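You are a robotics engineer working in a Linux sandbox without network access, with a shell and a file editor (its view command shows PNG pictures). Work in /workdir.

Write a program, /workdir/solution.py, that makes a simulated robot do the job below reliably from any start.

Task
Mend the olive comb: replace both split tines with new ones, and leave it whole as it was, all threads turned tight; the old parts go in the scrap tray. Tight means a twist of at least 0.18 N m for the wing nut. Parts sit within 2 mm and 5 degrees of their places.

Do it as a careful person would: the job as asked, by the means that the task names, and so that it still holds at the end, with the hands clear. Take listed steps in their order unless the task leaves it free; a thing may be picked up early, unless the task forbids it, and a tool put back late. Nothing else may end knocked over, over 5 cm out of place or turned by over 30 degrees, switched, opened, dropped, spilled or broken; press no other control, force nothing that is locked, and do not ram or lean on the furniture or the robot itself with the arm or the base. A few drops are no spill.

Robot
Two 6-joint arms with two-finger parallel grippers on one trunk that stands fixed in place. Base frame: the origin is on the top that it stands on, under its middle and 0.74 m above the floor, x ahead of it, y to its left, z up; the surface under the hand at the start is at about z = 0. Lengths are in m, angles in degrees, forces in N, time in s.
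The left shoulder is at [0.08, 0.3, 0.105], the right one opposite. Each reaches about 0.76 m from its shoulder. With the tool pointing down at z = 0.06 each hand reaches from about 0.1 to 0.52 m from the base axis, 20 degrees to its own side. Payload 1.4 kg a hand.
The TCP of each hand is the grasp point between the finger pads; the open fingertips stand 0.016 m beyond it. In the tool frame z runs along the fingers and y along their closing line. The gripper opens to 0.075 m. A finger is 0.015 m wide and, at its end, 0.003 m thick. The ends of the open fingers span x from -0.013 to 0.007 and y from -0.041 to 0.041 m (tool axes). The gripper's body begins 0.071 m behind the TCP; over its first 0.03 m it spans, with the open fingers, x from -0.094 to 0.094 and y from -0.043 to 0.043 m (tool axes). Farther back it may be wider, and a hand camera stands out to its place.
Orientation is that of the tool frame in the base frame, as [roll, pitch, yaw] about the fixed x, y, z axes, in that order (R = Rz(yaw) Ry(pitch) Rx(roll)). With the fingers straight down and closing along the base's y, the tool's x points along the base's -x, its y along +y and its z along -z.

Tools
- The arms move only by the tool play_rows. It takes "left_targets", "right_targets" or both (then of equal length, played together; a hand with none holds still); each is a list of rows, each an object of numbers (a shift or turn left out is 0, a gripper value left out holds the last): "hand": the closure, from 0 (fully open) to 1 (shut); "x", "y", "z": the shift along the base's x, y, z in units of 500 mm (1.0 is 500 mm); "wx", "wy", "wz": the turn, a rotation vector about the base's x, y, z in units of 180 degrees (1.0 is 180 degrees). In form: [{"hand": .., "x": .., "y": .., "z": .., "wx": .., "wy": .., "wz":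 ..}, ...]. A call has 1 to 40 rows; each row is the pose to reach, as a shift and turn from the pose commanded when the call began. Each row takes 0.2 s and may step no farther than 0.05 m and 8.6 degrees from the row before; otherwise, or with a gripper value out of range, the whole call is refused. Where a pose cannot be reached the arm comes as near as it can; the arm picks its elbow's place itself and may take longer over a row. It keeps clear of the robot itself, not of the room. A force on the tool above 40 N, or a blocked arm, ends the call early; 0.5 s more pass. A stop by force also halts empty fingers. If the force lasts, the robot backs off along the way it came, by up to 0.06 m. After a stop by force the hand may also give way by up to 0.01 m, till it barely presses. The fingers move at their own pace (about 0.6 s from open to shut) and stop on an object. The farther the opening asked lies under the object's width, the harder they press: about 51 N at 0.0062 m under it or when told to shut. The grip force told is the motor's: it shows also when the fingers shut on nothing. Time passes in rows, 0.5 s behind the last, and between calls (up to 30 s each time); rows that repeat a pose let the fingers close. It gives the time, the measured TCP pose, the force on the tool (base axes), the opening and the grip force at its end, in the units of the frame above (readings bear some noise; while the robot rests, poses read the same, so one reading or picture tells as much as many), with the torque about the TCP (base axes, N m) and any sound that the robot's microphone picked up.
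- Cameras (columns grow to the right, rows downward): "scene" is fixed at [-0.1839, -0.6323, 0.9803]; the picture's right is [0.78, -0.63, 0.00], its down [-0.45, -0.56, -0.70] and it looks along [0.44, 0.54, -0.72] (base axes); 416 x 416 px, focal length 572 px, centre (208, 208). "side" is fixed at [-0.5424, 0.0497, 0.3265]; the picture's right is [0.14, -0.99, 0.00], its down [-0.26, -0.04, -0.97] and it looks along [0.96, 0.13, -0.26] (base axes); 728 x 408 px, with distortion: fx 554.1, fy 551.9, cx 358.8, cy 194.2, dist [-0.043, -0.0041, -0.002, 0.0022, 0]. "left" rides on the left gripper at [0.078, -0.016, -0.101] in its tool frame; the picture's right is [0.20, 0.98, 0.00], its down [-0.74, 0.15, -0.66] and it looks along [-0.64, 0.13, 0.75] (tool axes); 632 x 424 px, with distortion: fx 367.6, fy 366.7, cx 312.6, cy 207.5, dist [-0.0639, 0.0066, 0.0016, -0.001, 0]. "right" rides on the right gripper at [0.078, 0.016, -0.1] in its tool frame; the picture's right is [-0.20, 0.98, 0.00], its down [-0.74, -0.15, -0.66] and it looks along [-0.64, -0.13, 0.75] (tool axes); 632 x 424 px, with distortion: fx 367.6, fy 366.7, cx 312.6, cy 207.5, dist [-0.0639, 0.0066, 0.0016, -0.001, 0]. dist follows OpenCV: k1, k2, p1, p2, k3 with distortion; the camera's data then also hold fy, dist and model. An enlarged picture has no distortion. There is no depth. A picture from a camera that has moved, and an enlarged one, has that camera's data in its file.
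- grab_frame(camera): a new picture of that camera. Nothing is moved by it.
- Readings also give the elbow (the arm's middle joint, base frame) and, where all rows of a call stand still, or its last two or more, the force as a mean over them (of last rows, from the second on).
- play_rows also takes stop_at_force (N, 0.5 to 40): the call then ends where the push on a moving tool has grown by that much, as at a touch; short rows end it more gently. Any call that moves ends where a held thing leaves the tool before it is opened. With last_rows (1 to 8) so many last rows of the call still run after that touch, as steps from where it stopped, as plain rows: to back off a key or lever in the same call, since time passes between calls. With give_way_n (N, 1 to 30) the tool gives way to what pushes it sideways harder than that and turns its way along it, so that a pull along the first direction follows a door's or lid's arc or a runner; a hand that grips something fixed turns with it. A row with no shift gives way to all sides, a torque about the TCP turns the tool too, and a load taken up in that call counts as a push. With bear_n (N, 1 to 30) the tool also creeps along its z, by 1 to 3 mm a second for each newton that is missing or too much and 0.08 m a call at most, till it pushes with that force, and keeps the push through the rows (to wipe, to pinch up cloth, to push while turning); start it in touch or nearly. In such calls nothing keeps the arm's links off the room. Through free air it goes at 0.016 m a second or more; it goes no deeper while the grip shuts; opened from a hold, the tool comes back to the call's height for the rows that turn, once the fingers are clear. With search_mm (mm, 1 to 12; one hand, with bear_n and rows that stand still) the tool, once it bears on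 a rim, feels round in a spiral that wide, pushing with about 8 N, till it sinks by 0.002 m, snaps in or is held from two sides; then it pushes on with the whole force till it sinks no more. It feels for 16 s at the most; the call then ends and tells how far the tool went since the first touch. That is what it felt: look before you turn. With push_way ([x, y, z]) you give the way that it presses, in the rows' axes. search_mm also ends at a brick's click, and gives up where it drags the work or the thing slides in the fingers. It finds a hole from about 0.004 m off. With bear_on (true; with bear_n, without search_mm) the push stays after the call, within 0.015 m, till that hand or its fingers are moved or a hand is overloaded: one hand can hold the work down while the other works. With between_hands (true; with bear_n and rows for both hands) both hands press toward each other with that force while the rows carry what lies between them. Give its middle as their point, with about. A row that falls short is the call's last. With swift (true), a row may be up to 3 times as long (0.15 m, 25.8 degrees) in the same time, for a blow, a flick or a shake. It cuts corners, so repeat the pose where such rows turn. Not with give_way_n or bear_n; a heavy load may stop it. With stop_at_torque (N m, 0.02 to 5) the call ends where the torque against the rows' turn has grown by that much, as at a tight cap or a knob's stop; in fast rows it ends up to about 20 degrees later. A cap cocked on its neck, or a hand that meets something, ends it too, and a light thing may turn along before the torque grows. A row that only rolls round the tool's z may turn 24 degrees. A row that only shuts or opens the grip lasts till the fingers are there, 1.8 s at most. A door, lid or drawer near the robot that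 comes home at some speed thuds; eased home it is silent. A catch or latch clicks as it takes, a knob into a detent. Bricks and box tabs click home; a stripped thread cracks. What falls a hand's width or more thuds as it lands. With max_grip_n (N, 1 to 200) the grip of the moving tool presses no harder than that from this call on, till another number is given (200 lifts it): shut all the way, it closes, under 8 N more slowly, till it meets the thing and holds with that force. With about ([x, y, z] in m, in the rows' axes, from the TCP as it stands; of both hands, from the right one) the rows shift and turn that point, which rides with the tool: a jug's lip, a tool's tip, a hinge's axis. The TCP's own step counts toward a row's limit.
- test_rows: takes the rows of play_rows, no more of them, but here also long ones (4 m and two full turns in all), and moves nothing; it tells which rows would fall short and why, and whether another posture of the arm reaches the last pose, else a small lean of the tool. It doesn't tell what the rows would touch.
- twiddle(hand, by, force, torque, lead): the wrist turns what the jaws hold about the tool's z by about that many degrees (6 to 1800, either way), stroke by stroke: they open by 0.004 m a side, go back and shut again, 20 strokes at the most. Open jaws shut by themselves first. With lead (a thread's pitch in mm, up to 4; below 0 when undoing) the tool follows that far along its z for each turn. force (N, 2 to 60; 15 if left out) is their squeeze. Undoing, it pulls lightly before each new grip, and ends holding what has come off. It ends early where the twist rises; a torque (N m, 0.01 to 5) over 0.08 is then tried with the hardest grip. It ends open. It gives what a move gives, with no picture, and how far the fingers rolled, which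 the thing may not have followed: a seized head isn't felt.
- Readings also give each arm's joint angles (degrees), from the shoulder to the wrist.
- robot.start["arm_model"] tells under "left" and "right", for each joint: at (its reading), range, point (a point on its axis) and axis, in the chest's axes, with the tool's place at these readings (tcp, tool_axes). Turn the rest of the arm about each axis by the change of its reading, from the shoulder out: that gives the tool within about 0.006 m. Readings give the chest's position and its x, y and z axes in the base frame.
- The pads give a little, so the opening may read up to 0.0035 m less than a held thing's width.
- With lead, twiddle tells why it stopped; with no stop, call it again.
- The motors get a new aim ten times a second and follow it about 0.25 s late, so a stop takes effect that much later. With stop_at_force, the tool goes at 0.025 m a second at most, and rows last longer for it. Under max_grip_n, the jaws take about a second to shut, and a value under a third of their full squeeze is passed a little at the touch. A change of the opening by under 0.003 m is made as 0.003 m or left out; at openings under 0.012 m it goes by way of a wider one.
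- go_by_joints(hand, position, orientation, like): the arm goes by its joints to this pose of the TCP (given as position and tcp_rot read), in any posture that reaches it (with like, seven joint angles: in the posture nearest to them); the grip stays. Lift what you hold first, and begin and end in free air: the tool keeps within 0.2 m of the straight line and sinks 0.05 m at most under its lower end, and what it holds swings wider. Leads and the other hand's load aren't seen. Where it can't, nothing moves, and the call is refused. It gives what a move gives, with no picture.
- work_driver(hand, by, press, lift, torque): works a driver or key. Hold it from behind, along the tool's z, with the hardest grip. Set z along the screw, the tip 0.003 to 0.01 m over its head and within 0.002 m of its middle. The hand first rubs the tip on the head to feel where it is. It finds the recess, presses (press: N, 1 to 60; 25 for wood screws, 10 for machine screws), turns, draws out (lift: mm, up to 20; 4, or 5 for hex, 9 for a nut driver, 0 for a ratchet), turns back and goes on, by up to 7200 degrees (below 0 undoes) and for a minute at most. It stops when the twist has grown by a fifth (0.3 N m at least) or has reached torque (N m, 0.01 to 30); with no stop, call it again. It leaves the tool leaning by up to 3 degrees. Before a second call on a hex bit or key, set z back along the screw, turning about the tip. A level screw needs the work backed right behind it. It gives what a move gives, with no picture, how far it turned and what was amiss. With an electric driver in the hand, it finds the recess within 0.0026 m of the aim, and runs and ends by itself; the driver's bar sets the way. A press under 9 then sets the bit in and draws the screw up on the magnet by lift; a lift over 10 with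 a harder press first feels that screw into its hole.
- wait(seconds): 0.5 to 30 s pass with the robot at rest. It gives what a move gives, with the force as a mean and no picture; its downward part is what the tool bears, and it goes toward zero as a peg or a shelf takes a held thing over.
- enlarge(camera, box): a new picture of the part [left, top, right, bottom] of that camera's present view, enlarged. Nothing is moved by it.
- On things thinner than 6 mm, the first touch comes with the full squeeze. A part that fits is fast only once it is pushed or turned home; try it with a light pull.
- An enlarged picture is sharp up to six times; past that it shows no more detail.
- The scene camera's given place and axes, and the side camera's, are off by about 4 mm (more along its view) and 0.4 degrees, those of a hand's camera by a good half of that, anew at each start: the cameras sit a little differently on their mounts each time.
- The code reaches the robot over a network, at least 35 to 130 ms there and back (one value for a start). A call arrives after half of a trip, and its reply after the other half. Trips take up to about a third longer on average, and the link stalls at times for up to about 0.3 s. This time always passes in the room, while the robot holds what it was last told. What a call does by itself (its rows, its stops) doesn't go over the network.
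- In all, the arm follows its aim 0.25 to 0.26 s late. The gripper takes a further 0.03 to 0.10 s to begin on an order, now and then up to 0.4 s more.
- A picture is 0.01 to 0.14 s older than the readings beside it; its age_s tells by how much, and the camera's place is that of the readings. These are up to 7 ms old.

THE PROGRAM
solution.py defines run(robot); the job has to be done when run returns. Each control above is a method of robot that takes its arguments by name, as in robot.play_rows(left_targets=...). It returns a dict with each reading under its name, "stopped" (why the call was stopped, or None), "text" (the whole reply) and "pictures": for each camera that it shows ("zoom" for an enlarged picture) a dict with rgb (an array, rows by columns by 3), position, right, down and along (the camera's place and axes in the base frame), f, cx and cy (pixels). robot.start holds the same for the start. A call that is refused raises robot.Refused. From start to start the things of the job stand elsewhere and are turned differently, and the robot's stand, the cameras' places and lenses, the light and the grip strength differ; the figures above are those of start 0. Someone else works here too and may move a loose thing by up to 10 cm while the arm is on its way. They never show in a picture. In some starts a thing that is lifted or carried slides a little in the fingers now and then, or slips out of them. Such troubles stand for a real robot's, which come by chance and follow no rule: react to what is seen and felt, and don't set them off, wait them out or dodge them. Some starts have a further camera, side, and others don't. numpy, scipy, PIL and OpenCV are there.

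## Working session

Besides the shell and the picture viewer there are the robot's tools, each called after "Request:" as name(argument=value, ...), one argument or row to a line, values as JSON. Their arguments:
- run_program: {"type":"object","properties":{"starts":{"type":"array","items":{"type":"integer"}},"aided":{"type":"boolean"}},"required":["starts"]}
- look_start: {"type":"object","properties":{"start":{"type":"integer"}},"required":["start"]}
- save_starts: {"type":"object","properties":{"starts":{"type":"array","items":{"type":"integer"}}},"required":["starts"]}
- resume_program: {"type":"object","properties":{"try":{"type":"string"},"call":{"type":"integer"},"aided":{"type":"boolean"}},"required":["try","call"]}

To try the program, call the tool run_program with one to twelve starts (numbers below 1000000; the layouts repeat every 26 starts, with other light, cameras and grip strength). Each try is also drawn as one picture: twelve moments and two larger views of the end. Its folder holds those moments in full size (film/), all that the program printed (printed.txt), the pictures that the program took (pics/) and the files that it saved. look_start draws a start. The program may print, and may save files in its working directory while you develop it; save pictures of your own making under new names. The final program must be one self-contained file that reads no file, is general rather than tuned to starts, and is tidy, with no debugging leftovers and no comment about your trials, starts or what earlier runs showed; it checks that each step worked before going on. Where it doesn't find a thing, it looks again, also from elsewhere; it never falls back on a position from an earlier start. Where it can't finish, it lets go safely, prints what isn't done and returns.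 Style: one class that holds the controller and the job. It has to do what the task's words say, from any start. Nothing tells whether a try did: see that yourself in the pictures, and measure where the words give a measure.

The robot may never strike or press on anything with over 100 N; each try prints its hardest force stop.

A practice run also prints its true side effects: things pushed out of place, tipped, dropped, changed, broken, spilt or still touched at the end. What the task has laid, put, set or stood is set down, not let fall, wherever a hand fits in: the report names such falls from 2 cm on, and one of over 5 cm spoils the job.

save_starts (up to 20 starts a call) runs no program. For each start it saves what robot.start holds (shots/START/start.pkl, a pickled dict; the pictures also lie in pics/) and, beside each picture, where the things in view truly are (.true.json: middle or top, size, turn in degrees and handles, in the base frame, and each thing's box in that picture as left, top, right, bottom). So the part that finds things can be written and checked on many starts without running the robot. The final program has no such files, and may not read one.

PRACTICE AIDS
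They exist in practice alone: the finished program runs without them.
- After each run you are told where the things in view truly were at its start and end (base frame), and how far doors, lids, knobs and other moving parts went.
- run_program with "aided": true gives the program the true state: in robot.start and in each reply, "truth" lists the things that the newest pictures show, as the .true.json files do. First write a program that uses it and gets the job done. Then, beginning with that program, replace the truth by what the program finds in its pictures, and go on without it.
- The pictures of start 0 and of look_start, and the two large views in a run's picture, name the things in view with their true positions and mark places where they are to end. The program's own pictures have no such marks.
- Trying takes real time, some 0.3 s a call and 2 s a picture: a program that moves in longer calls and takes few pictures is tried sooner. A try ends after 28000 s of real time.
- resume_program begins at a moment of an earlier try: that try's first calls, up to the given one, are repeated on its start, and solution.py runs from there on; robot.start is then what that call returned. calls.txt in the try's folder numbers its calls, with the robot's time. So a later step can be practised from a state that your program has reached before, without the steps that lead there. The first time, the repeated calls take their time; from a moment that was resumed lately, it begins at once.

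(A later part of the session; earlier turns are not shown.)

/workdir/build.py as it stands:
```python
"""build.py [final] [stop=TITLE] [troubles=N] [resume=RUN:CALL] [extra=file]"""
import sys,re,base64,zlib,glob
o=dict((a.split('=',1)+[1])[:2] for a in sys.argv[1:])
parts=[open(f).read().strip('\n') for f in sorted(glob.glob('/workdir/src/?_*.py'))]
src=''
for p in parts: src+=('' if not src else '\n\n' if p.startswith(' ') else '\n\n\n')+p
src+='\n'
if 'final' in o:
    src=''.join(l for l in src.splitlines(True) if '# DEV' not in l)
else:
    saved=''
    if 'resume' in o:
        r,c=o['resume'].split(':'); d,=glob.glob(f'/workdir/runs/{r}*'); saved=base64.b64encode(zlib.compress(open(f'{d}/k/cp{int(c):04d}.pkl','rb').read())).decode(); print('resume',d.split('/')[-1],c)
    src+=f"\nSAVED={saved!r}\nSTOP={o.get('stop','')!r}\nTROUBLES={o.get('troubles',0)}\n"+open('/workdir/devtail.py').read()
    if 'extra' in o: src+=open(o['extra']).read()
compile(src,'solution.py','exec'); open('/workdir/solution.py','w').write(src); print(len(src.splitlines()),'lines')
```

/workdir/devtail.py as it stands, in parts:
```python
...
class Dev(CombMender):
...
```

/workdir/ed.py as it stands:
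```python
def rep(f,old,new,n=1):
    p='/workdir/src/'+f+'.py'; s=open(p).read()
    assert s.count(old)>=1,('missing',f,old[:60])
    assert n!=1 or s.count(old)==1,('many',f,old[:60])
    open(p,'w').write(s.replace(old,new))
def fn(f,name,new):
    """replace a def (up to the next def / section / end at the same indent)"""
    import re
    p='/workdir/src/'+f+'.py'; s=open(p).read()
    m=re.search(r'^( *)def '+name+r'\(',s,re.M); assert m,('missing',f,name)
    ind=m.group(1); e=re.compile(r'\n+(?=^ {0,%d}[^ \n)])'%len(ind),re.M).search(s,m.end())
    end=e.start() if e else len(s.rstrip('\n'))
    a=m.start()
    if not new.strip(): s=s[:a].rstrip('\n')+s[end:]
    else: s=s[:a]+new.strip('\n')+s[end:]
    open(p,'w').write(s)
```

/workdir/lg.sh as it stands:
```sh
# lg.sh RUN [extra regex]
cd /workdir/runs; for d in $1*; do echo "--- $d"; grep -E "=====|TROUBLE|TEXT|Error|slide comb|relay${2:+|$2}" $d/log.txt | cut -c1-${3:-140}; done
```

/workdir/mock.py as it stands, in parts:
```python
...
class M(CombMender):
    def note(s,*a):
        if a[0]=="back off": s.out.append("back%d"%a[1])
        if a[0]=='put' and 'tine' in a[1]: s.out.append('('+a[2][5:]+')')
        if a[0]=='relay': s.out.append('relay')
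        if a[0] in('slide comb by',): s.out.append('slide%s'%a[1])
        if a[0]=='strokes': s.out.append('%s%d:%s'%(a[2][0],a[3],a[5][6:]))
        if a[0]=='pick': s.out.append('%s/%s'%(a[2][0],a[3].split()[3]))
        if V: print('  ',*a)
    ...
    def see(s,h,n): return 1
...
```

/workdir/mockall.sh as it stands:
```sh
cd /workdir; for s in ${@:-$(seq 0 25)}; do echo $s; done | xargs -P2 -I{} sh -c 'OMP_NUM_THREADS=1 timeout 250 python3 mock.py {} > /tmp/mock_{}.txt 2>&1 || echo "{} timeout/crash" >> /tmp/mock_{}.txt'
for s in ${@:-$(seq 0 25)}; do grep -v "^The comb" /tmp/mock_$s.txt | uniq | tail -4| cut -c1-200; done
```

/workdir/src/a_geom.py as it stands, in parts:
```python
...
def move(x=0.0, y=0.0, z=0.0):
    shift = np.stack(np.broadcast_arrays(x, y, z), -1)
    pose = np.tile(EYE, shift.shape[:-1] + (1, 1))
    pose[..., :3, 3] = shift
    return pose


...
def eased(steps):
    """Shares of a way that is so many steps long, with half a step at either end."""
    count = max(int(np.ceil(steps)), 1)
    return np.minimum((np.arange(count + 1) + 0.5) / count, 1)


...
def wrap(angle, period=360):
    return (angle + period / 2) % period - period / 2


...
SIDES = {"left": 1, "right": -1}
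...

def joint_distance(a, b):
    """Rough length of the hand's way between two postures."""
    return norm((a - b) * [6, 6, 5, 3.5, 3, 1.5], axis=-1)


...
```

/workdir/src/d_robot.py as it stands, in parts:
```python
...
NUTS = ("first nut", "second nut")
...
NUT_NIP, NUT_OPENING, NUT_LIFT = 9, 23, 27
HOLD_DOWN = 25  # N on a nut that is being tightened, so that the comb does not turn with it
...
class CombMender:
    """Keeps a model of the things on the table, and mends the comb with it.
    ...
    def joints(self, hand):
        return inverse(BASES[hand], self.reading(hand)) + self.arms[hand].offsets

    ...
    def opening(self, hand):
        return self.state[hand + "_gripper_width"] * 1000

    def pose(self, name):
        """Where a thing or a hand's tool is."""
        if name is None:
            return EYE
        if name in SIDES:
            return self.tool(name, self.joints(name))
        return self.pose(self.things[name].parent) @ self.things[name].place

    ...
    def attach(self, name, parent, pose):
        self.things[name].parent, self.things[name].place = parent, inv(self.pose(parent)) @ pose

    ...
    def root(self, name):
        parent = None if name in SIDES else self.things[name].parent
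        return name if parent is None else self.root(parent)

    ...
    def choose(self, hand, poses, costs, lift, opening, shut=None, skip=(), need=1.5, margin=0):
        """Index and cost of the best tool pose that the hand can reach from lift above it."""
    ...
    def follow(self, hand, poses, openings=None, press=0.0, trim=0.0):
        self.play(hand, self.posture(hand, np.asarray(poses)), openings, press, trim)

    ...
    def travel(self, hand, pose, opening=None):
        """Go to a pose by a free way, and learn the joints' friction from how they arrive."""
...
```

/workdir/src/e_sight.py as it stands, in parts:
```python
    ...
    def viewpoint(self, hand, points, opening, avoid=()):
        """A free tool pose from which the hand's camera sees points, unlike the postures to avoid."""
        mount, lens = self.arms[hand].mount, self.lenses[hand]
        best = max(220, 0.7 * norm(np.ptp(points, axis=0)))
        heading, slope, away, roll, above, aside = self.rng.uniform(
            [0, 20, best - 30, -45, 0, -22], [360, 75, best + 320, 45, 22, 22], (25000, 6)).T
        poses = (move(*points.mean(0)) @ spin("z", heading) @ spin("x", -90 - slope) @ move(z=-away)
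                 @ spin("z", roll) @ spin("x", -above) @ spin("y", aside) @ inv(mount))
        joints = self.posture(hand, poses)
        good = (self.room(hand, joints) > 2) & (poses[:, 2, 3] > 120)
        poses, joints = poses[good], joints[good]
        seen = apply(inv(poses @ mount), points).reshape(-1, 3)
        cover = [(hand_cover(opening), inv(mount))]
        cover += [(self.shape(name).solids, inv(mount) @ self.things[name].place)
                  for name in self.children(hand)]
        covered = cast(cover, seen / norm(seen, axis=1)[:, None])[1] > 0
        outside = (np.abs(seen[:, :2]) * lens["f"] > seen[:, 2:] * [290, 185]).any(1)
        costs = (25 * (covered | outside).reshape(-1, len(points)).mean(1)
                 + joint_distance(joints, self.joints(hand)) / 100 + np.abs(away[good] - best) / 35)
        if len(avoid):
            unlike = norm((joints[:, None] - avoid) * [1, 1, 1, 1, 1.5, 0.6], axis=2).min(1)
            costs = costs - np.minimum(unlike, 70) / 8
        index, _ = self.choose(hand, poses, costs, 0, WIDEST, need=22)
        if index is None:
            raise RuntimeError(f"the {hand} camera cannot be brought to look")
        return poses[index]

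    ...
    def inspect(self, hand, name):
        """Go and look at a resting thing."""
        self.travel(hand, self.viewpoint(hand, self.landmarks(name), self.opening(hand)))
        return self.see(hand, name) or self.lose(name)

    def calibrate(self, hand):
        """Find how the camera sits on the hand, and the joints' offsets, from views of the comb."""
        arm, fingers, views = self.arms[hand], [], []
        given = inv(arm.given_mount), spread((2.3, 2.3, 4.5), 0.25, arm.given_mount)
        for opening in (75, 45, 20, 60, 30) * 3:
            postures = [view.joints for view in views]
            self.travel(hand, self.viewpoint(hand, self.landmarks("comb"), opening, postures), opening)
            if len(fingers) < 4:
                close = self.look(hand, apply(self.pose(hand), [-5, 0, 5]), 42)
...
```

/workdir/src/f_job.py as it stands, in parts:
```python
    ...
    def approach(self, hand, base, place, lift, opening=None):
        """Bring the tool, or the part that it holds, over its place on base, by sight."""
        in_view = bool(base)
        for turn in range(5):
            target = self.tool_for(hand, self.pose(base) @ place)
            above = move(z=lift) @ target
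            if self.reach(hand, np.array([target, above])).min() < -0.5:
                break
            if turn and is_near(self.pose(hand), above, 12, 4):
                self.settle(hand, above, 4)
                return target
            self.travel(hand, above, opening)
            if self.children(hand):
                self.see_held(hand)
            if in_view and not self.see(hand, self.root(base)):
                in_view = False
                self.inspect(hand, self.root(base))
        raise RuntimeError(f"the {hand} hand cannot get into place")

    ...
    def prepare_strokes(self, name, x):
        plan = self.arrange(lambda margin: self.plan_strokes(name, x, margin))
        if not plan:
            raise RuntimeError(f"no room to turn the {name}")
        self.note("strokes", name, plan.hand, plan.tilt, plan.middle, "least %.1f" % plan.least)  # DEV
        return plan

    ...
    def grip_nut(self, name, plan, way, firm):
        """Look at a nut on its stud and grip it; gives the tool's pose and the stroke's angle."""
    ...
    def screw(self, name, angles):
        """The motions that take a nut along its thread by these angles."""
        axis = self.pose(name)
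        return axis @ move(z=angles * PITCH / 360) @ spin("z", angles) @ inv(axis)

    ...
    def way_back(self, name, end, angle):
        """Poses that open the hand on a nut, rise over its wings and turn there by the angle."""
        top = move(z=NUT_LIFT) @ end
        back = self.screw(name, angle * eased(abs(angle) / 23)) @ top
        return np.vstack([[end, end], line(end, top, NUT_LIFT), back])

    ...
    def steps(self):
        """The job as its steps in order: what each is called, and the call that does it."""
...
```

```bash
cd /workdir && sed -n '/===== fit the bar/,/===== run down/p' runs/034_start96/log.txt | cut -c1-150; grep -n "^5[0-2] " runs/034_start96/log.txt | cut -c1-200; python3 - <<'E'
import pickle
L=pickle.load(open('runs/034_start96/calls.pkl','rb'))
for n,k,a,r in L:
    if n==52: print(r['text'][-700:])
E
bash lg.sh 034_start93 | grep -B1 -A1 TROUBLE
```

```text
304 493 ===== fit the bar cpu 56
304 493 pick bar left cost 5.6 rank 0
306 496 match left bar q 0.81 n 240 [-1.2  0.4 -1.4  0.   0.  -0.3] False
312 502 closed on bar 33.7
314 505 closed on bar 33.7
314 505 put bar lean 0 cost 0.0
316 507 match left bar q 0.79 n 188 [ 0.8 -0.1  0.4 -0.3 -0.1  0.3] False
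317 507 match left comb q 0.84 n 24 [ 0.  1. -0.  0. -0. -0.] False
319 511 match left comb q 0.77 n 524 [ 3.9  2.2  2.3  0.7  0.4 -0.4] False
321 514 match left bar q 0.79 n 188 [ 0.1 -0.   0.1 -0.2 -0.1  0. ] False
322 515 closed on bar 33.7
323 517 TROUBLE RuntimeError: the bar is held up on its way down ['insist', 'fit', 'slip_on', 'hover']
324 518 closed on bar 33.7
325 519 put bar lean 0 cost 0.0
327 523 match left bar q 0.65 n 197 [ 0.1 -0.1 -0.3  0.  -4.4 -0.4] False
328 523 match left comb q 0.84 n 24 [ 0.  -3.3 -0.  -0.1 -0.   0.5] False
330 528 match left comb q 0.78 n 551 [ 1.4  0.4  2.   0.5  0.2 -0. ] False
332 532 match left bar q 0.61 n 198 [ 0.1  0.   0.1  0.1 -0.1  0. ] False
332 532 match left bar q 0.61 n 198 [ 0.1  0.   0.1  0.1 -0.1  0. ] True
333 533 closed on bar 33.7
335 535 match left bar q 0.64 n 182 [-0.   0.   0.1  0.1  0.   0. ] False
336 535 match left comb q 0.77 n 140 [-1.9 -4.3 -1.2 -0.1 -0.1  0.5] False
336 535 hover [1.4 2.5 2.5 1.4 1.9 1.4]
338 538 match left comb q 0.72 n 146 [-0.1 -0.1 -1.2 -0.1 -0.1 -0. ] False
338 538 hover [ 0.1  0.6  0.6  0.1 -0.   0.8]
339 541 sinks [ 0.2  0.8  0.6  0.2 -0.2  0.1] [-0.4, 0.4, 1.1]
340 542 sinks [ 0.3  0.5  0.7  0.2 -0.4  0.1] [-1.0, 1.0, 0.7]
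341 544 sinks [ 0.   0.2 -3.   0.1 -0.3 -0. ] [-0.5, 0.4, 4.4]
342 544 match left bar q 0.65 n 44 [ 0.2  0.   0.2 -0.  -0.3  0.1] False
342 544 ends [-0.05  0.5 ]
346 548 match left comb q 0.78 n 455 [-0.1 -0.1 -0.9 -0.1  0.5 -0.1] False
347 548 match left bar q 0.80 n 117 [-0.  -0.3  0.7  0.5 -0.3  0.1] False
347 548 ===== run down the first nut cpu 59
63:51 90 closed on first nut 15.6
64:52 93 TEXT None time_s: 92.7 | left_position: [0.2185, 0.4614, 0.0676] | left_tcp_rot: [179.0, 23.1, -150.1] | left_ft_force: [-1.2, 3.0, 19.8] | left_ft_torque: [-0.18, 0.15, -0.09] | left_gripper
65:52 93 TROUBLE RuntimeError: the left arm fell short: None ['insist', 'lay_aside', 'undo', 'turn', 'follow', 'play', 'command', 'send']
, -21.1, 0.0, 135.1, 43.4, 84.5, -15.4]
left_elbow: [0.0089, 0.246, 0.351]
left hand out of reach, approached as far as the arm can: row 9 (row 9: the arm would meet the robot's body; short by 0.001 m and 10.0 degrees)
right_position: [0.2691, -0.3381, 0.1738]
right_tcp_rot: [-179.7, 14.8, 170.0]
right_ft_force: [0.4, 1.3, -1.4]
right_ft_torque: [-0.02, 0.02, 0.0]
right_gripper_width: 0.0751
right_grasp_force: 0.0
right_joint angles: [-10.1, -15.8, 0.0, 106.1, 74.8, 90.3, -0.1]
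right_elbow: [0.009, -0.2909, 0.359]
left joints allow a turn about the tool's z of: [110.0, 0.0]
chest position: [0.0001, -0.0001, 0.1048]
chest axes: [[1.0, 0.0, 0.0002], [0.0, 1.0, 0.0003], [-0.0002, -0.0003, 1.0]]
207 337 ===== scrap split tine 2 cpu 23
223 360 TROUBLE RuntimeError: the left hand cannot get into place ['insist', 'scrap', 'lay_down', 'bring', 'approach']
233 374 ===== scrap split tine 5 cpu 26
```

```bash
cd /workdir && python3 - <<'E'
from ed import *
rep('e_sight','''        costs = (25 * (covered | outside).reshape(-1, len(points)).mean(1)
                 + joint_distance(joints, self.joints(hand)) / 100 + np.abs(away[good] - best) / 35)
''','''        costs = (25 * (covered | outside).reshape(-1, len(points)).mean(1) + cramp(joints) / 3
                 + joint_distance(joints, self.joints(hand)) / 100 + np.abs(away[good] - best) / 35)
''')
rep('a_geom','''def joint_distance(a, b):''','''def cramp(joints):
    """Degrees by which the arm is folded up beyond the postures in which it is read well."""
    beyond = [-12 - joints[..., 1], joints[..., 2] - 130, np.abs(joints[..., 4]) - 40]
    return np.clip(beyond, 0, None).sum(0)


def joint_distance(a, b):''')
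rep('e_sight','''    def calibrate(self, hand):''','''    def peek(self, hand, name):
        """Look at a resting thing that is hidden from here, moving only a little aside if that does."""
        poses = self.pose(hand) @ move(y=SIDES[hand] * np.array([-50, 50]))
        index, _ = self.choose(hand, poses, np.array([0, 3]), 0, self.opening(hand), need=4)
        if index is not None:
            self.travel(hand, poses[index])
        return index is not None and self.see(hand, name) or self.inspect(hand, name)

    def calibrate(self, hand):''')
rep('f_job','''                in_view = False
                self.inspect(hand, self.root(base))''','''                in_view = False
                self.peek(hand, self.root(base))''')
E
cat > probe.py <<'E'

def truth_(s, name):
    t = s.robot.last["truth"]; t = t["things"] if isinstance(t, dict) else t
    c = [x for x in t if x["name"] == "olive comb"][0]; p = s.pose(name)[:2, 3] / 1000
    n = min([x for x in t if x["name"] == "wing nut"], key=lambda x: norm(x["centre"][:2] - p))
    return wrap(n["yaw"] - c["yaw"]), c["yaw"]
def probe(s, name, way):
    plan = s.prepare_strokes(name, s.things[name].place[0, 3]); hand = plan.hand
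    start, angle = s.grip_nut(name, plan, way, True)
    s.follow(hand, np.array([start] * 3), press=HOLD_DOWN * eased(2))
    n0, c0 = truth_(s, name); out = []; turned = 0
    while abs(turned) < min(50, abs(angle)):
        turned += way * 2
        s.follow(hand, s.screw(name, np.array([turned])) @ start, press=HOLD_DOWN)
        n, c = truth_(s, name)
        out.append("%d:%d,%d,%.2f" % (abs(turned), way * wrap(n - n0), way * wrap(c - c0), -way * s.state[hand + "_ft_torque"][2]))
        if abs(wrap(c - c0)) > 3 or abs(wrap(n - n0)) > 7: break
    s.note("PROBE", name, way, *out)
    end = s.screw(name, turned - way * 3) @ start
    s.follow(hand, np.array([end] * 3), press=np.linspace(HOLD_DOWN, 0, 3))
    s.attach(name, "comb", s.screw(name, wrap(n - n0)) @ s.pose(name))
    s.follow(hand, s.way_back(name, end, 0), NUT_OPENING)
def steps_(s):
    yield from CombMender.steps(s)
    for name in NUTS[::-1]: yield "probe " + name, probe, s, name, -1
Dev.steps = steps_
E
python3 build.py troubles=25 && bash mockall.sh
```

```text
2150 lines
0 Pr[ 339 -251] l6:5.0 l18:3.4 l/1 l/0 (69) l/0 (79) l/5 l/3 l/1 l6:5.0 l/0 l6:5.0 l18:3.4 l/0 l18:3.4 l6:5.0 sim 606 cpu 14
1 Pr[ 374 -245] l18:3.2 l18:3.4 l/0 r/0 (74) r/0 (78) l/1 l/1 l/0 l18:3.2 l/0 l18:3.2 r18:3.5 r/0 r18:3.5 l18:3.2 sim 608 cpu 27
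2 Pr[ 273 -300] l18:3.4 r18:2.0 l/2 r/0 (75) r/0 (66) l/1 l/3 l/2 l18:3.4 l/0 l18:3.4 r18:2.0 r/0 r18:2.0 l18:3.4 sim 632 cpu 15
3 back2 l6:2.2 l18:3.2 l/1 l/0 (72) l/0 (74) l/3 l/1 l/1 l6:2.2 l/0 l6:2.2 l18:3.2 l/0 l18:3.2 l6:2.2 sim 603 cpu 13
4 back2 l18:3.2 l6:3.0 l/1 r/0 (72) r/2 (66) l/1 l/1 l/1 l18:3.2 l/0 l18:3.2 l6:3.0 l/0 l6:3.0 l18:3.2 sim 604 cpu 25
5 back3 slide[  6. -12.   8.] l0:4.9 l18:2.4 l/0 l/0 (75) l/0 (70) l/3 l/1 l/0 l0:4.9 l/0 l0:4.9 l18:2.4 l/0 l18:2.4 l0:4.9 sim 612 cpu 37
 [-20.    -8.3  100.12  73.18   0.    -0.  ]] [ 1.98 10.48] [ 1.98 10.48] [[252.79 373.8  146.9 ]
 [293.4  215.05 174.92]] 74.89999999999999
Trouble: no free way for the left arm
6 back4 TROUBLE:no free way for the left arm r18:3.2 r12:0.7 r/0 r/0 (66) r/3 (45) r/1 r/1 r/0 r18:3.2 r/0 r18:3.2 r12:0.7 r/0 r12:0.7 r18:3.2 sim 606 cpu 30
7 Pr[ 245 -407] slide[ 13. -31.  12.] l18:3.3 l18:3.3 l/0 l/2 (74) l/3 (64) l/1 l/1 l/0 l18:3.3 l/0 l18:3.3 l18:3.3 l/0 l18:3.3 l18:3.3 sim 618 cpu 59
8 back2 slide[-49.  30.  -7.] l6:3.1 l18:3.2 l/1 l/0 (79) l/0 (76) l/5 l/3 l/1 l6:3.1 l/0 l6:3.1 l18:3.2 l/0 l18:3.2 l6:3.1 sim 625 cpu 55
9 Pr[ 273 -300] l6:5.6 l18:2.7 l/1 l/0 (69) l/0 (70) l/5 l/3 l/1 l6:5.6 l/0 l6:5.6 l18:2.7 l/0 l18:2.7 l6:5.6 sim 602 cpu 11
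10 back2 slide[-11.   0.   4.] l6:2.5 l18:2.6 l/1 l/0 (75) l/0 (80) l/3 l/3 l/1 l6:2.5 l/0 l6:2.5 l18:2.6 l/0 l18:2.6 l6:2.5 sim 609 cpu 15
11 Pr[ 197 -463] slide[ 18. -15.  -5.] l18:2.4 l6:2.2 l/1 r/0 (75) r/0 (78) l/1 l/1 l/1 l18:2.4 l/0 l18:2.4 r18:3.2 r/0 r18:3.2 l18:2.4 sim 616 cpu 64
12 Pr[ 273 -300] slide[-87. -41.  21.] l6:3.5 l18:3.2 l/1 l/0 (77) l/0 (72) l/5 l/3 l/1 l6:3.5 l/0 l6:3.5 l18:3.2 l/0 l18:3.2 l6:3.5 sim 621 cpu 46
13 Pr[ 261 -373] l18:3.4 l18:3.2 l/0 l/0 (78) l/0 (79) l/5 l/3 l/0 l18:3.4 l/0 l18:3.4 l18:3.2 l/0 l18:3.2 l18:3.4 sim 601 cpu 12
14 Pr[ 223 -437] back3 slide[-31.   4.   9.] l18:2.3 l6:2.7 l/2 r/3 (46) r/0 (36) l/1 l/1 l/2 l18:2.3 l/0 l18:2.3 l6:2.7 l/0 l6:2.7 l18:2.3 sim 626 cpu 49
15 Pr[ 133 -501] back3 l18:2.3 r0:5.2 r/1 l/0 (70) l/0 (72) r/1 r/1 r/1 r18:3.2 r/0 r18:3.2 r0:5.2 r/0 r0:5.2 r18:3.2 sim 622 cpu 17
16 Pr[  60 -513] back2 l18:3.3 r0:3.3 r/0 r/0 (75) r/0 (73) r/1 r/1 r/0 l18:3.3 l/0 l18:3.3 r0:3.3 r/0 r0:3.3 l18:3.3 sim 619 cpu 17
17 Pr[ 374 -245] slide[15. -2.  4.] l6:7.1 l18:2.7 l/0 l/0 (79) l/0 (70) l/3 l/1 l/0 l6:7.1 l/0 l6:7.1 l18:2.7 l/0 l18:2.7 l6:7.1 sim 608 cpu 24
18 back5 slide[  5.  29. -10.] l18:2.7 l18:3.2 l/0 l/3 (68) l/0 (71) l/3 l/3 l/0 l18:2.7 l/0 l18:2.7 l18:3.2 l/0 l18:3.2 l18:2.7 sim 607 cpu 45
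19 back3 r6:2.4 l6:6.8 r/1 r/0 (77) r/0 (81) l/1 r/5 r/1 r6:2.4 r/0 r6:2.4 l6:6.8 l/0 l6:6.8 r6:2.4 sim 631 cpu 22
 [-45.55   2.56  99.95  63.44  14.38 -44.77]] [29.01 10.3 ] [30.   18.27] [[272.52 265.   126.74]
 [291.89  89.95 130.74]] 10.249999999999998
Trouble: no free way for the left arm
20 Pr[ 378 -300] l18:3.1 l6:6.1 l/1 r/0 (71) r/0 (76) l/1 TROUBLE:no free way for the left arm l/1 l/1 l18:3.1 l/0 l18:3.1 l6:6.1 l/0 l6:6.1 l18:3.1 sim 606 cpu 32
21 Pr[ 245 -407] slide[ 9. 11.  3.] l18:3.3 l18:3.2 l/0 l/0 (80) l/0 (76) l/1 l/1 l/0 l18:3.3 l/0 l18:3.3 l18:3.2 l/0 l18:3.2 l18:3.3 sim 609 cpu 19
22 back3 slide[ 7. -9.  5.] l0:6.4 l18:3.2 l/1 l/0 (80) l/0 (73) l/3 l/3 l/1 l0:6.4 l/0 l0:6.4 l18:3.2 l/0 l18:3.2 l0:6.4 sim 617 cpu 20
23 Pr[ 197 -463] slide[-1. -7. -5.] r18:3.2 r18:3.4 r/0 r/0 (70) r/0 (78) l/1 r/5 r/0 r18:3.2 r/0 r18:3.2 r18:3.4 r/0 r18:3.4 r18:3.2 sim 632 cpu 26
24 Pr[ 270 -337] l18:3.4 l18:3.2 l/0 l/0 (79) l/0 (71) l/5 l/3 l/0 l18:3.4 l/0 l18:3.4 l18:3.2 l/0 l18:3.2 l18:3.4 sim 602 cpu 11
25 Pr[ 270 -337] l6:7.6 l18:3.4 l/0 l/0 (66) l/0 (70) l/3 l/3 l/0 l6:7.6 l/0 l6:7.6 l18:3.4 l/0 l18:3.4 l6:7.6 sim 600 cpu 12
```

```bash
cd /workdir && python3 build.py troubles=25 extra=probe.py
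```

```text
2176 lines
```

Request:
run_program(
  starts=[71,101,102,103,105,108,109,110],
  aided=true,
)

```text
start 71: the program ran to its end; ended at 990 s after 702 calls; force stops 0; side effects: none; picture: runs/035_start71/film.png
truly, at the start (base frame, m): olive comb middle [0.24, -0.016, 0.026], turned -55.0 degrees; tine middle [0.172, 0.08, 0.058], turned -55.0 degrees; tine middle [0.275, 0.265, 0.054], turned -90.0 degrees; tine middle [0.199, 0.041, 0.058], turned -55.0 degrees; tine middle [0.213, 0.021, 0.058], turned -55.0 degrees; tine middle [0.275, 0.215, 0.054], turned -90.0 degrees; tine middle [0.241, -0.018, 0.058], turned -55.0 degrees; keeper bar middle [0.206, 0.031, 0.036], turned -55.0 degrees; wing nut middle [0.146, 0.117, 0.053], turned -55.0 degrees; wing nut middle [0.267, -0.055, 0.053], turned -55.0 degrees; split tine middle [0.186, 0.061, 0.058], turned -55.0 degrees; split tine middle [0.227, 0.002, 0.058], turned -55.0 degrees; scrap tray top [0.289, -0.36, 0.004], turned -74.0 degrees; scrap tray middle [0.289, -0.36, 0.014], turned -74.0 degrees; leaflet middle [0.527, 0.023, 0.133], turned -79.0 degrees
truly, at the end (base frame, m): olive comb middle [0.239, -0.01, 0.026], turned -60.0 degrees; tine middle [0.181, 0.092, 0.058], turned -60.0 degrees; tine middle [0.192, 0.071, 0.058], turned 120.0 degrees; tine middle [0.204, 0.051, 0.058], turned -56.0 degrees; tine middle [0.216, 0.03, 0.058], turned -59.0 degrees; tine middle [0.228, 0.009, 0.058], turned 120.0 degrees; tine middle [0.24, -0.012, 0.058], turned -62.0 degrees; keeper bar middle [0.211, 0.04, 0.036], turned -61.0 degrees; wing nut middle [0.158, 0.131, 0.053], turned 21.0 degrees; wing nut middle [0.262, -0.051, 0.053], turned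 10.0 degrees; split tine middle [0.29, -0.372, 0.01], turned 135.0 degrees; split tine middle [0.279, -0.355, 0.01], turned -72.0 degrees; scrap tray top [0.289, -0.36, 0.004], turned -74.0 degrees; scrap tray middle [0.289, -0.36, 0.014], turned -74.0 degrees
Trouble: the bar is held up on its way down
The comb is mended.

start 101: the program ran to its end; ended at 956 s after 700 calls; force stops 0; side effects: none; picture: runs/035_start101/film.png
truly, at the start (base frame, m): olive comb middle [0.267, 0.014, 0.026], turned -38.0 degrees; tine middle [0.174, 0.086, 0.058], turned -38.0 degrees; tine middle [0.275, 0.265, 0.054], turned -90.0 degrees; tine middle [0.212, 0.057, 0.058], turned -38.0 degrees; tine middle [0.231, 0.042, 0.058], turned -38.0 degrees; tine middle [0.275, 0.215, 0.054], turned -90.0 degrees; tine middle [0.269, 0.013, 0.058], turned -38.0 degrees; keeper bar middle [0.221, 0.049, 0.036], turned -38.0 degrees; wing nut middle [0.138, 0.114, 0.053], turned -38.0 degrees; wing nut middle [0.304, -0.015, 0.053], turned -38.0 degrees; split tine middle [0.193, 0.071, 0.058], turned -38.0 degrees; split tine middle [0.25, 0.027, 0.058], turned -38.0 degrees; scrap tray top [0.296, -0.385, 0.004], turned -82.0 degrees; scrap tray middle [0.296, -0.385, 0.014], turned -82.0 degrees; leaflet middle [0.558, -0.052, 0.133], turned -93.0 degrees
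truly, at the end (base frame, m): olive comb middle [0.287, 0.001, 0.026], turned -42.0 degrees; tine middle [0.2, 0.08, 0.058], turned -42.0 degrees; tine middle [0.217, 0.064, 0.058], turned 154.0 degrees; tine middle [0.235, 0.048, 0.058], turned -27.0 degrees; tine middle [0.253, 0.032, 0.058], turned -39.0 degrees; tine middle [0.271, 0.016, 0.058], turned 139.0 degrees; tine middle [0.289, 0.0, 0.058], turned -41.0 degrees; keeper bar middle [0.244, 0.041, 0.036], turned -42.0 degrees; wing nut middle [0.166, 0.11, 0.053], turned -26.0 degrees; wing nut middle [0.322, -0.031, 0.052], turned -65.0 degrees; split tine middle [0.279, -0.388, 0.01], turned -22.0 degrees; split tine middle [0.312, -0.383, 0.01], turned 136.0 degrees; scrap tray top [0.296, -0.385, 0.004], turned -82.0 degrees; scrap tray middle [0.296, -0.385, 0.014], turned -82.0 degrees
Trouble: the right arm fell short: None
Trouble: the right arm fell short: None
The comb is mended.

start 102: the program ran to its end; ended at 858 s after 592 calls; force stops 0; side effects: none; picture: runs/035_start102/film.png
truly, at the start (base frame, m): olive comb middle [0.272, 0.194, 0.026], turned -101.0 degrees; tine middle [0.295, 0.31, 0.058], turned -101.0 degrees; tine middle [0.594, 0.417, 0.054], turned -135.0 degrees; tine middle [0.286, 0.263, 0.058], turned -101.0 degrees; tine middle [0.281, 0.239, 0.058], turned -101.0 degrees; tine middle [0.559, 0.382, 0.054], turned -135.0 degrees; tine middle [0.272, 0.192, 0.058], turned -101.0 degrees; keeper bar middle [0.284, 0.251, 0.036], turned -101.0 degrees; wing nut middle [0.304, 0.354, 0.053], turned -101.0 degrees; wing nut middle [0.263, 0.148, 0.053], turned -101.0 degrees; split tine middle [0.291, 0.286, 0.058], turned -101.0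 degrees; split tine middle [0.277, 0.216, 0.058], turned -101.0 degrees; scrap tray top [0.203, -0.137, 0.004], turned -136.0 degrees; scrap tray middle [0.203, -0.137, 0.014], turned -136.0 degrees; leaflet middle [0.587, 0.087, 0.133], turned -122.0 degrees
truly, at the end (base frame, m): olive comb middle [0.255, 0.198, 0.026], turned -110.0 degrees; tine middle [0.295, 0.309, 0.058], turned -112.0 degrees; tine middle [0.287, 0.286, 0.058], turned -169.0 degrees; tine middle [0.279, 0.264, 0.058], turned -109.0 degrees; tine middle [0.271, 0.241, 0.058], turned -106.0 degrees; tine middle [0.263, 0.219, 0.058], turned -169.0 degrees; tine middle [0.254, 0.196, 0.058], turned -106.0 degrees; keeper bar middle [0.275, 0.253, 0.036], turned -110.0 degrees; wing nut middle [0.31, 0.351, 0.053], turned -128.0 degrees; wing nut middle [0.24, 0.154, 0.053], turned 38.0 degrees; split tine middle [0.184, -0.122, 0.01], turned 93.0 degrees; split tine middle [0.218, -0.154, 0.01], turned -53.0 degrees; scrap tray top [0.203, -0.137, 0.004], turned -136.0 degrees; scrap tray middle [0.203, -0.137, 0.014], turned -136.0 degrees
The comb is mended.

start 103: the program ran to its end; ended at 947 s after 663 calls; force stops 0; side effects: none; picture: runs/035_start103/film.png
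truly, at the start (base frame, m): olive comb middle [0.333, 0.246, 0.026], turned -169.0 degrees; tine middle [0.449, 0.268, 0.058], turned -169.0 degrees; tine middle [0.594, 0.417, 0.054], turned -135.0 degrees; tine middle [0.402, 0.259, 0.058], turned -169.0 degrees; tine middle [0.378, 0.254, 0.058], turned -169.0 degrees; tine middle [0.559, 0.382, 0.054], turned -135.0 degrees; tine middle [0.331, 0.245, 0.058], turned -169.0 degrees; keeper bar middle [0.39, 0.257, 0.036], turned -169.0 degrees; wing nut middle [0.493, 0.276, 0.053], turned -169.0 degrees; wing nut middle [0.287, 0.237, 0.053], turned -169.0 degrees; split tine middle [0.425, 0.263, 0.058], turned -169.0 degrees; split tine middle [0.355, 0.25, 0.058], turned -169.0 degrees; scrap tray top [0.168, -0.094, 0.004], turned -149.0 degrees; scrap tray middle [0.168, -0.094, 0.014], turned -149.0 degrees; leaflet middle [0.541, -0.021, 0.133], turned -138.0 degrees
truly, at the end (base frame, m): olive comb middle [0.331, 0.289, 0.026], turned 172.0 degrees; tine middle [0.448, 0.272, 0.058], turned 170.0 degrees; tine middle [0.353, 0.286, 0.058], turned 140.0 degrees; tine middle [0.4, 0.279, 0.058], turned 169.0 degrees; tine middle [0.377, 0.282, 0.058], turned 171.0 degrees; tine middle [0.424, 0.275, 0.058], turned 126.0 degrees; tine middle [0.329, 0.289, 0.058], turned 175.0 degrees; keeper bar middle [0.389, 0.281, 0.036], turned 171.0 degrees; wing nut middle [0.492, 0.266, 0.053], turned 154.0 degrees; wing nut middle [0.284, 0.295, 0.053], turned 17.0 degrees; split tine middle [0.152, -0.079, 0.017], turned -88.0 degrees; split tine middle [0.157, -0.067, 0.01], turned -60.0 degrees; scrap tray top [0.168, -0.094, 0.004], turned -149.0 degrees; scrap tray middle [0.168, -0.094, 0.014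], turned -149.0 degrees; leaflet middle [0.541, -0.021, 0.133], turned -138.0 degrees
Trouble: the left arm fell short: None
Trouble: the left arm fell short: None
Trouble: the left arm fell short: stopped in row 4 (left hand): the held thing left the tool; the commanded pose is now the measured one
The comb is mended.

start 105: the program ran to its end; ended at 853 s after 620 calls; force stops 0; side effects: none; picture: runs/035_start105/film.png
truly, at the start (base frame, m): olive comb middle [0.219, 0.046, 0.026], turned -128.0 degrees; tine middle [0.292, 0.139, 0.058], turned -128.0 degrees; tine middle [0.225, 0.315, 0.054], turned -90.0 degrees; tine middle [0.262, 0.101, 0.058], turned -128.0 degrees; tine middle [0.248, 0.082, 0.058], turned -128.0 degrees; tine middle [0.225, 0.265, 0.054], turned -90.0 degrees; tine middle [0.218, 0.045, 0.058], turned -128.0 degrees; keeper bar middle [0.255, 0.092, 0.036], turned -128.0 degrees; wing nut middle [0.32, 0.174, 0.053], turned -128.0 degrees; wing nut middle [0.19, 0.009, 0.053], turned -128.0 degrees; split tine middle [0.277, 0.12, 0.058], turned -128.0 degrees; split tine middle [0.233, 0.064, 0.058], turned -128.0 degrees; scrap tray top [0.24, -0.379, 0.004], turned -72.0 degrees; scrap tray middle [0.24, -0.379, 0.014], turned -72.0 degrees; leaflet middle [0.526, -0.059, 0.133], turned -94.0 degrees
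truly, at the end (base frame, m): olive comb middle [0.218, 0.049, 0.026], turned -131.0 degrees; tine middle [0.295, 0.139, 0.058], turned -132.0 degrees; tine middle [0.28, 0.121, 0.058], turned -163.0 degrees; tine middle [0.264, 0.103, 0.058], turned -131.0 degrees; tine middle [0.248, 0.084, 0.058], turned -132.0 degrees; tine middle [0.233, 0.066, 0.058], turned -146.0 degrees; tine middle [0.217, 0.048, 0.058], turned -131.0 degrees; keeper bar middle [0.256, 0.093, 0.036], turned 49.0 degrees; wing nut middle [0.325, 0.173, 0.053], turned 133.0 degrees; wing nut middle [0.188, 0.014, 0.053], turned 165.0 degrees; split tine middle [0.246, -0.377, 0.01], turned -166.0 degrees; split tine middle [0.215, -0.361, 0.01], turned 145.0 degrees; scrap tray top [0.238, -0.378, 0.004], turned -73.0 degrees; leaflet middle [0.526, -0.059, 0.133], turned -94.0 degrees; scrap tray middle [0.238, -0.378, 0.014], turned -73.0 degrees
The comb is mended.

start 108: the program ran to its end; ended at 943 s after 674 calls; force stops 0; side effects: none; picture: runs/035_start108/film.png
truly, at the start (base frame, m): olive comb middle [0.329, 0.002, 0.026], turned -93.0 degrees; tine middle [0.336, 0.119, 0.058], turned -93.0 degrees; tine middle [0.275, 0.265, 0.054], turned -90.0 degrees; tine middle [0.333, 0.072, 0.058], turned -93.0 degrees; tine middle [0.331, 0.048, 0.058], turned -93.0 degrees; tine middle [0.275, 0.215, 0.054], turned -90.0 degrees; tine middle [0.329, 0.0, 0.058], turned -93.0 degrees; keeper bar middle [0.332, 0.06, 0.036], turned -93.0 degrees; wing nut middle [0.338, 0.164, 0.053], turned -93.0 degrees; wing nut middle [0.326, -0.045, 0.053], turned -93.0 degrees; split tine middle [0.334, 0.096, 0.058], turned -93.0 degrees; split tine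 middle [0.33, 0.024, 0.058], turned -93.0 degrees; scrap tray top [0.35, -0.386, 0.004], turned -85.0 degrees; scrap tray middle [0.35, -0.386, 0.014], turned -85.0 degrees; leaflet middle [0.554, -0.053, 0.133], turned -102.0 degrees
truly, at the end (base frame, m): olive comb middle [0.319, 0.002, 0.026], turned -101.0 degrees; tine middle [0.341, 0.117, 0.058], turned -100.0 degrees; tine middle [0.337, 0.093, 0.058], turned -86.0 degrees; tine middle [0.332, 0.07, 0.058], turned -101.0 degrees; tine middle [0.328, 0.047, 0.058], turned -103.0 degrees; tine middle [0.323, 0.023, 0.058], turned -101.0 degrees; tine middle [0.319, -0.001, 0.058], turned -98.0 degrees; keeper bar middle [0.331, 0.058, 0.036], turned -101.0 degrees; wing nut middle [0.35, 0.162, 0.053], turned 86.0 degrees; wing nut middle [0.31, -0.045, 0.052], turned -96.0 degrees; split tine middle [0.303, -0.385, 0.01], turned 171.0 degrees; split tine middle [0.367, -0.381, 0.01], turned 156.0 degrees; scrap tray top [0.35, -0.386, 0.004], turned -85.0 degrees; scrap tray middle [0.35, -0.386, 0.014], turned -85.0 degrees
Trouble: the left arm fell short: stopped in row 5 (left hand): the held thing left the tool; the commanded pose is now the measured one
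The comb is mended.

start 109: the program ran to its end; ended at 729 s after 542 calls; force stops 0; side effects: none; picture: runs/035_start109/film.png
truly, at the start (base frame, m): olive comb middle [0.236, 0.16, 0.026], turned -167.0 degrees; tine middle [0.351, 0.187, 0.058], turned -167.0 degrees; tine middle [0.559, 0.382, 0.054], turned -135.0 degrees; tine middle [0.304, 0.176, 0.058], turned -167.0 degrees; tine middle [0.281, 0.17, 0.058], turned -167.0 degrees; tine middle [0.523, 0.346, 0.054], turned -135.0 degrees; tine middle [0.234, 0.159, 0.058], turned -167.0 degrees; keeper bar middle [0.293, 0.173, 0.036], turned -167.0 degrees; wing nut middle [0.395, 0.197, 0.053], turned -167.0 degrees; wing nut middle [0.191, 0.149, 0.053], turned -167.0 degrees; split tine middle [0.328, 0.181, 0.058], turned -167.0 degrees; split tine middle [0.258, 0.165, 0.058], turned -167.0 degrees; scrap tray top [0.266, -0.13, 0.004], turned -143.0 degrees; scrap tray middle [0.266, -0.13, 0.014], turned -143.0 degrees; leaflet middle [0.608, 0.015, 0.133], turned -133.0 degrees
truly, at the end (base frame, m): olive comb middle [0.244, 0.139, 0.026], turned -159.0 degrees; tine middle [0.354, 0.181, 0.058], turned -162.0 degrees; tine middle [0.264, 0.146, 0.058], turned 126.0 degrees; tine middle [0.309, 0.164, 0.058], turned -155.0 degrees; tine middle [0.286, 0.155, 0.058], turned -157.0 degrees; tine middle [0.331, 0.172, 0.058], turned 156.0 degrees; tine middle [0.242, 0.138, 0.058], turned -159.0 degrees; keeper bar middle [0.298, 0.16, 0.036], turned -159.0 degrees; wing nut middle [0.396, 0.197, 0.054], turned 116.0 degrees; wing nut middle [0.26, 0.007, 0.008], turned -157.0 degrees; split tine middle [0.269, -0.121, 0.014], turned 112.0 degrees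; split tine middle [0.275, -0.138, 0.01], turned -36.0 degrees; scrap tray top [0.266, -0.13, 0.004], turned -143.0 degrees; scrap tray middle [0.266, -0.13, 0.014], turned -143.0 degrees
Trouble: the left arm fell short: stopped in row 7 (left hand): the held thing left the tool; the commanded pose is now the measured one
Trouble: the left arm fell short: stopped in row 8 (left hand): the held thing left the tool; the commanded pose is now the measured one
Trouble: the second nut is not where it was
Trouble: the second nut is not where it was
Trouble: the second nut is not where it was
Trouble: the second nut is not where it was
Trouble: the second nut is not where it was
Trouble: the second nut is not where it was
Trouble: the second nut is not where it was
Trouble: the second nut is not where it was
Not done: tighten the second nut, and all that follows.

start 110: the program ran to its end; ended at 856 s after 607 calls; force stops 0; side effects: none; picture: runs/035_start110/film.png
truly, at the start (base frame, m): olive comb middle [0.403, -0.051, 0.026], turned -21.0 degrees; tine middle [0.293, -0.009, 0.058], turned -21.0 degrees; tine middle [0.135, -0.025, 0.054], turned 0.0 degrees; tine middle [0.338, -0.026, 0.058], turned -21.0 degrees; tine middle [0.36, -0.035, 0.058], turned -21.0 degrees; tine middle [0.185, -0.025, 0.054], turned 0.0 degrees; tine middle [0.405, -0.052, 0.058], turned -21.0 degrees; keeper bar middle [0.349, -0.03, 0.036], turned -21.0 degrees; wing nut middle [0.251, 0.008, 0.053], turned -21.0 degrees; wing nut middle [0.447, -0.068, 0.053], turned -21.0 degrees; split tine middle [0.316, -0.017, 0.058], turned -21.0 degrees; split tine middle [0.383, -0.043, 0.058], turned -21.0 degrees; scrap tray top [0.717, -0.124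, 0.004], turned 1.0 degrees; leaflet middle [0.584, 0.258, 0.133], turned 2.0 degrees; scrap tray middle [0.717, -0.124, 0.014], turned 1.0 degrees
truly, at the end (base frame, m): olive comb middle [0.399, -0.055, 0.026], turned -25.0 degrees; tine middle [0.292, -0.006, 0.058], turned -27.0 degrees; tine middle [0.38, -0.046, 0.058], turned -10.0 degrees; tine middle [0.336, -0.026, 0.058], turned -25.0 degrees; tine middle [0.358, -0.036, 0.058], turned -23.0 degrees; tine middle [0.314, -0.016, 0.058], turned 7.0 degrees; tine middle [0.401, -0.056, 0.058], turned -23.0 degrees; keeper bar middle [0.347, -0.031, 0.036], turned -25.0 degrees; wing nut middle [0.251, 0.013, 0.053], turned -123.0 degrees; wing nut middle [0.442, -0.074, 0.053], turned 31.0 degrees; split tine middle [0.717, -0.063, 0.01], turned 88.0 degrees; split tine middle [0.719, -0.141, 0.01], turned 79.0 degrees; scrap tray top [0.717, -0.124, 0.004], turned 1.0 degrees; leaflet middle [0.584, 0.258, 0.133], turned 2.0 degrees
The comb is mended.
```

```bash
cd /workdir && for s in 71 101 103 108; do bash lg.sh 035_start$s "PROBE" 230 | grep -B1 -E "TROUBLE|PROBE" | grep -v "^--" ; echo; done; for s in 102 105 110; do grep PROBE runs/035_start$s/log.txt | cut -c1-330; done
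```

```text
333 498 ===== fit the bar cpu 41
349 520 TROUBLE RuntimeError: the bar is held up on its way down ['insist', 'fit', 'slip_on', 'hover']
664 937 ===== probe second nut cpu 58
681 958 PROBE second nut -1 2:0,0,0.05 4:0,0,-0.04 6:0,0,0.01 8:0,0,0.14 10:0,0,0.41 12:1,1,0.46 14:1,4,0.43
683 961 ===== probe first nut cpu 59
699 982 PROBE first nut -1 2:0,0,-0.05 4:0,0,-0.07 6:0,0,-0.03 8:1,0,0.23 10:3,0,0.30 12:5,0,0.25 14:7,0,0.30 16:8,0,0.26

56 56 TEXT None time_s: 56.0 | left_position: [0.2233, 0.4368, 0.1742] | left_tcp_rot: [179.7, 14.8, -140.7] | left_ft_force: [1.7, 0.1, 1.7] | left_ft_torque: [0.01, 0.05, -0.05] | left_gripper_width: 0.075 | left_grasp_force: 
56 56 TROUBLE RuntimeError: the right arm fell short: None ['insist', 'lay_aside', 'undo', 'turn', 'follow', 'play', 'command', 'send']
70 70 TEXT None time_s: 70.4 | left_position: [0.2233, 0.4368, 0.1742] | left_tcp_rot: [179.7, 14.8, -140.7] | left_ft_force: [1.5, 0.6, 1.1] | left_ft_torque: [0.01, 0.06, -0.08] | left_gripper_width: 0.075 | left_grasp_force: 
70 70 TROUBLE RuntimeError: the right arm fell short: None ['insist', 'lay_aside', 'undo', 'turn', 'follow', 'play', 'command', 'send']
653 898 ===== probe second nut cpu 63
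674 922 PROBE second nut -1 2:0,0,0.01 4:0,0,-0.01 6:0,0,0.05 8:0,0,0.14 10:0,0,0.10 12:1,0,0.34 14:2,0,0.42 16:3,1,0.49 18:4,1,0.48 20:6,1,0.47 22:7,2,0.55 24:9,2,0.56
676 925 ===== probe first nut cpu 64
697 948 PROBE first nut -1 2:0,0,-0.05 4:0,0,-0.04 6:-1,0,-0.04 8:-1,0,0.02 10:-1,0,0.12 12:0,0,0.26 14:0,0,0.28 16:2,0,0.41 18:4,0,0.48 20:4,1,0.50 22:6,1,0.53 24:6,3,0.42 26:7,4,0.56

134 207 TEXT None time_s: 207.0 | left_position: [0.2658, 0.2472, 0.0554] | left_tcp_rot: [-180.0, 14.0, 149.7] | left_ft_force: [1.8, -0.2, 21.2] | left_ft_torque: [-0.02, -0.22, -0.06] | left_gripper_width: 0.0151 | left_grasp_f
134 207 TROUBLE RuntimeError: the left arm fell short: None ['insist', 'lay_aside', 'undo', 'turn', 'follow', 'play', 'command', 'send']
146 221 TEXT None time_s: 220.9 | left_position: [0.2644, 0.2471, 0.0547] | left_tcp_rot: [179.5, 13.3, 148.9] | left_ft_force: [2.3, 0.4, 21.2] | left_ft_torque: [-0.19, -0.15, -0.02] | left_gripper_width: 0.0151 | left_grasp_for
146 221 TROUBLE RuntimeError: the left arm fell short: None ['insist', 'lay_aside', 'undo', 'turn', 'follow', 'play', 'command', 'send']
195 325 TEXT stopped in row 4 (left hand): the held thing left the tool; the commanded pose is now the measured one time_s: 325.3 | left_position: [0.2642, 0.2425, 0.0782] | left_tcp_rot: [175.4, 19.3, -94.2] | left_ft_force: [-0.
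195 325 TROUBLE RuntimeError: the left arm fell short: stopped in row 4 (left hand): the held thing left the tool; the commanded pose is now the measured one ['insist', 'lay_aside', 'undo', 'comes_off', 'slide', 'follow', 'play', 
627 904 ===== probe second nut cpu 55
645 922 PROBE second nut -1 2:0,0,0.02 4:0,0,0.01 6:0,0,0.02 8:0,0,0.08 10:0,0,0.10 12:0,0,0.21 14:1,0,0.25 16:3,0,0.20 18:5,0,0.26 20:7,0,0.27 22:9,0,0.29
647 926 ===== probe first nut cpu 56
660 941 PROBE first nut -1 2:0,0,0.03 4:0,0,0.05 6:0,0,0.11 8:0,0,0.36 10:0,0,0.45 12:0,1,0.61 14:-1,3,0.73 16:0,5,0.54

187 317 TEXT stopped in row 5 (left hand): the held thing left the tool; the commanded pose is now the measured one time_s: 317.1 | left_position: [0.3307, 0.0588, 0.096] | left_tcp_rot: [179.6, 8.3, 87.6] | left_ft_force: [-0.1, 
187 317 TROUBLE RuntimeError: the left arm fell short: stopped in row 5 (left hand): the held thing left the tool; the commanded pose is now the measured one ['insist', 'lay_aside', 'pick', 'slide', 'follow', 'play', 'command', 's
626 891 ===== probe second nut cpu 67
647 911 PROBE second nut -1 2:0,0,0.02 4:0,0,0.00 6:0,0,0.01 8:0,0,0.13 10:0,0,0.29 12:1,0,0.42 14:2,0,0.53 16:3,1,0.52 18:4,2,0.59 20:5,3,0.50 22:6,4,0.56
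649 914 ===== probe first nut cpu 68
671 937 PROBE first nut -1 2:0,0,0.00 4:0,0,0.00 6:0,0,-0.02 8:0,0,0.08 10:0,0,0.13 12:0,0,0.20 14:1,0,0.36 16:1,0,0.40 18:2,0,0.48 20:4,0,0.64 22:4,2,0.47 24:6,2,0.59 26:7,3,0.58

570 832 PROBE second nut -1 2:-1,0,-0.07 4:-1,0,-0.06 6:-1,0,-0.06 8:-1,0,0.01 10:-1,0,0.12 12:-1,0,0.27 14:1,0,0.34 16:3,0,0.35 18:4,0,0.33 20:6,1,0.33 22:7,1,0.39 24:9,1,0.38
589 851 PROBE first nut -1 2:-1,0,-0.02 4:-1,0,-0.08 6:-1,0,-0.04 8:-1,0,-0.02 10:-1,0,0.17 12:-1,0,0.33 14:0,0,0.38 16:0,1,0.40 18:0,2,0.42 20:1,4,0.40
596 827 PROBE second nut -1 2:0,0,0.01 4:0,0,-0.05 6:0,0,-0.05 8:0,0,0.00 10:0,0,0.20 12:0,0,0.22 14:0,0,0.35 16:0,1,0.43 18:1,3,0.44 20:0,5,0.35
617 848 PROBE first nut -1 2:0,0,-0.04 4:0,0,-0.02 6:0,0,-0.05 8:0,0,0.03 10:0,0,0.13 12:0,0,0.26 14:2,0,0.47 16:3,0,0.38 18:5,0,0.48 20:7,0,0.39 22:9,0,0.43
582 824 PROBE second nut -1 2:0,0,-0.10 4:0,0,-0.11 6:0,0,-0.08 8:0,0,0.06 10:0,0,0.14 12:0,0,0.37 14:-1,1,0.39 16:0,1,0.48 18:1,3,0.52 20:1,4,0.43
603 845 PROBE first nut -1 2:-1,0,-0.08 4:0,-1,-0.07 6:0,-1,-0.02 8:0,-1,0.07 10:0,-1,0.21 12:0,0,0.37 14:0,0,0.38 16:2,0,0.44 18:4,0,0.47 20:5,0,0.49 22:7,0,0.45 24:9,0,0.48
```

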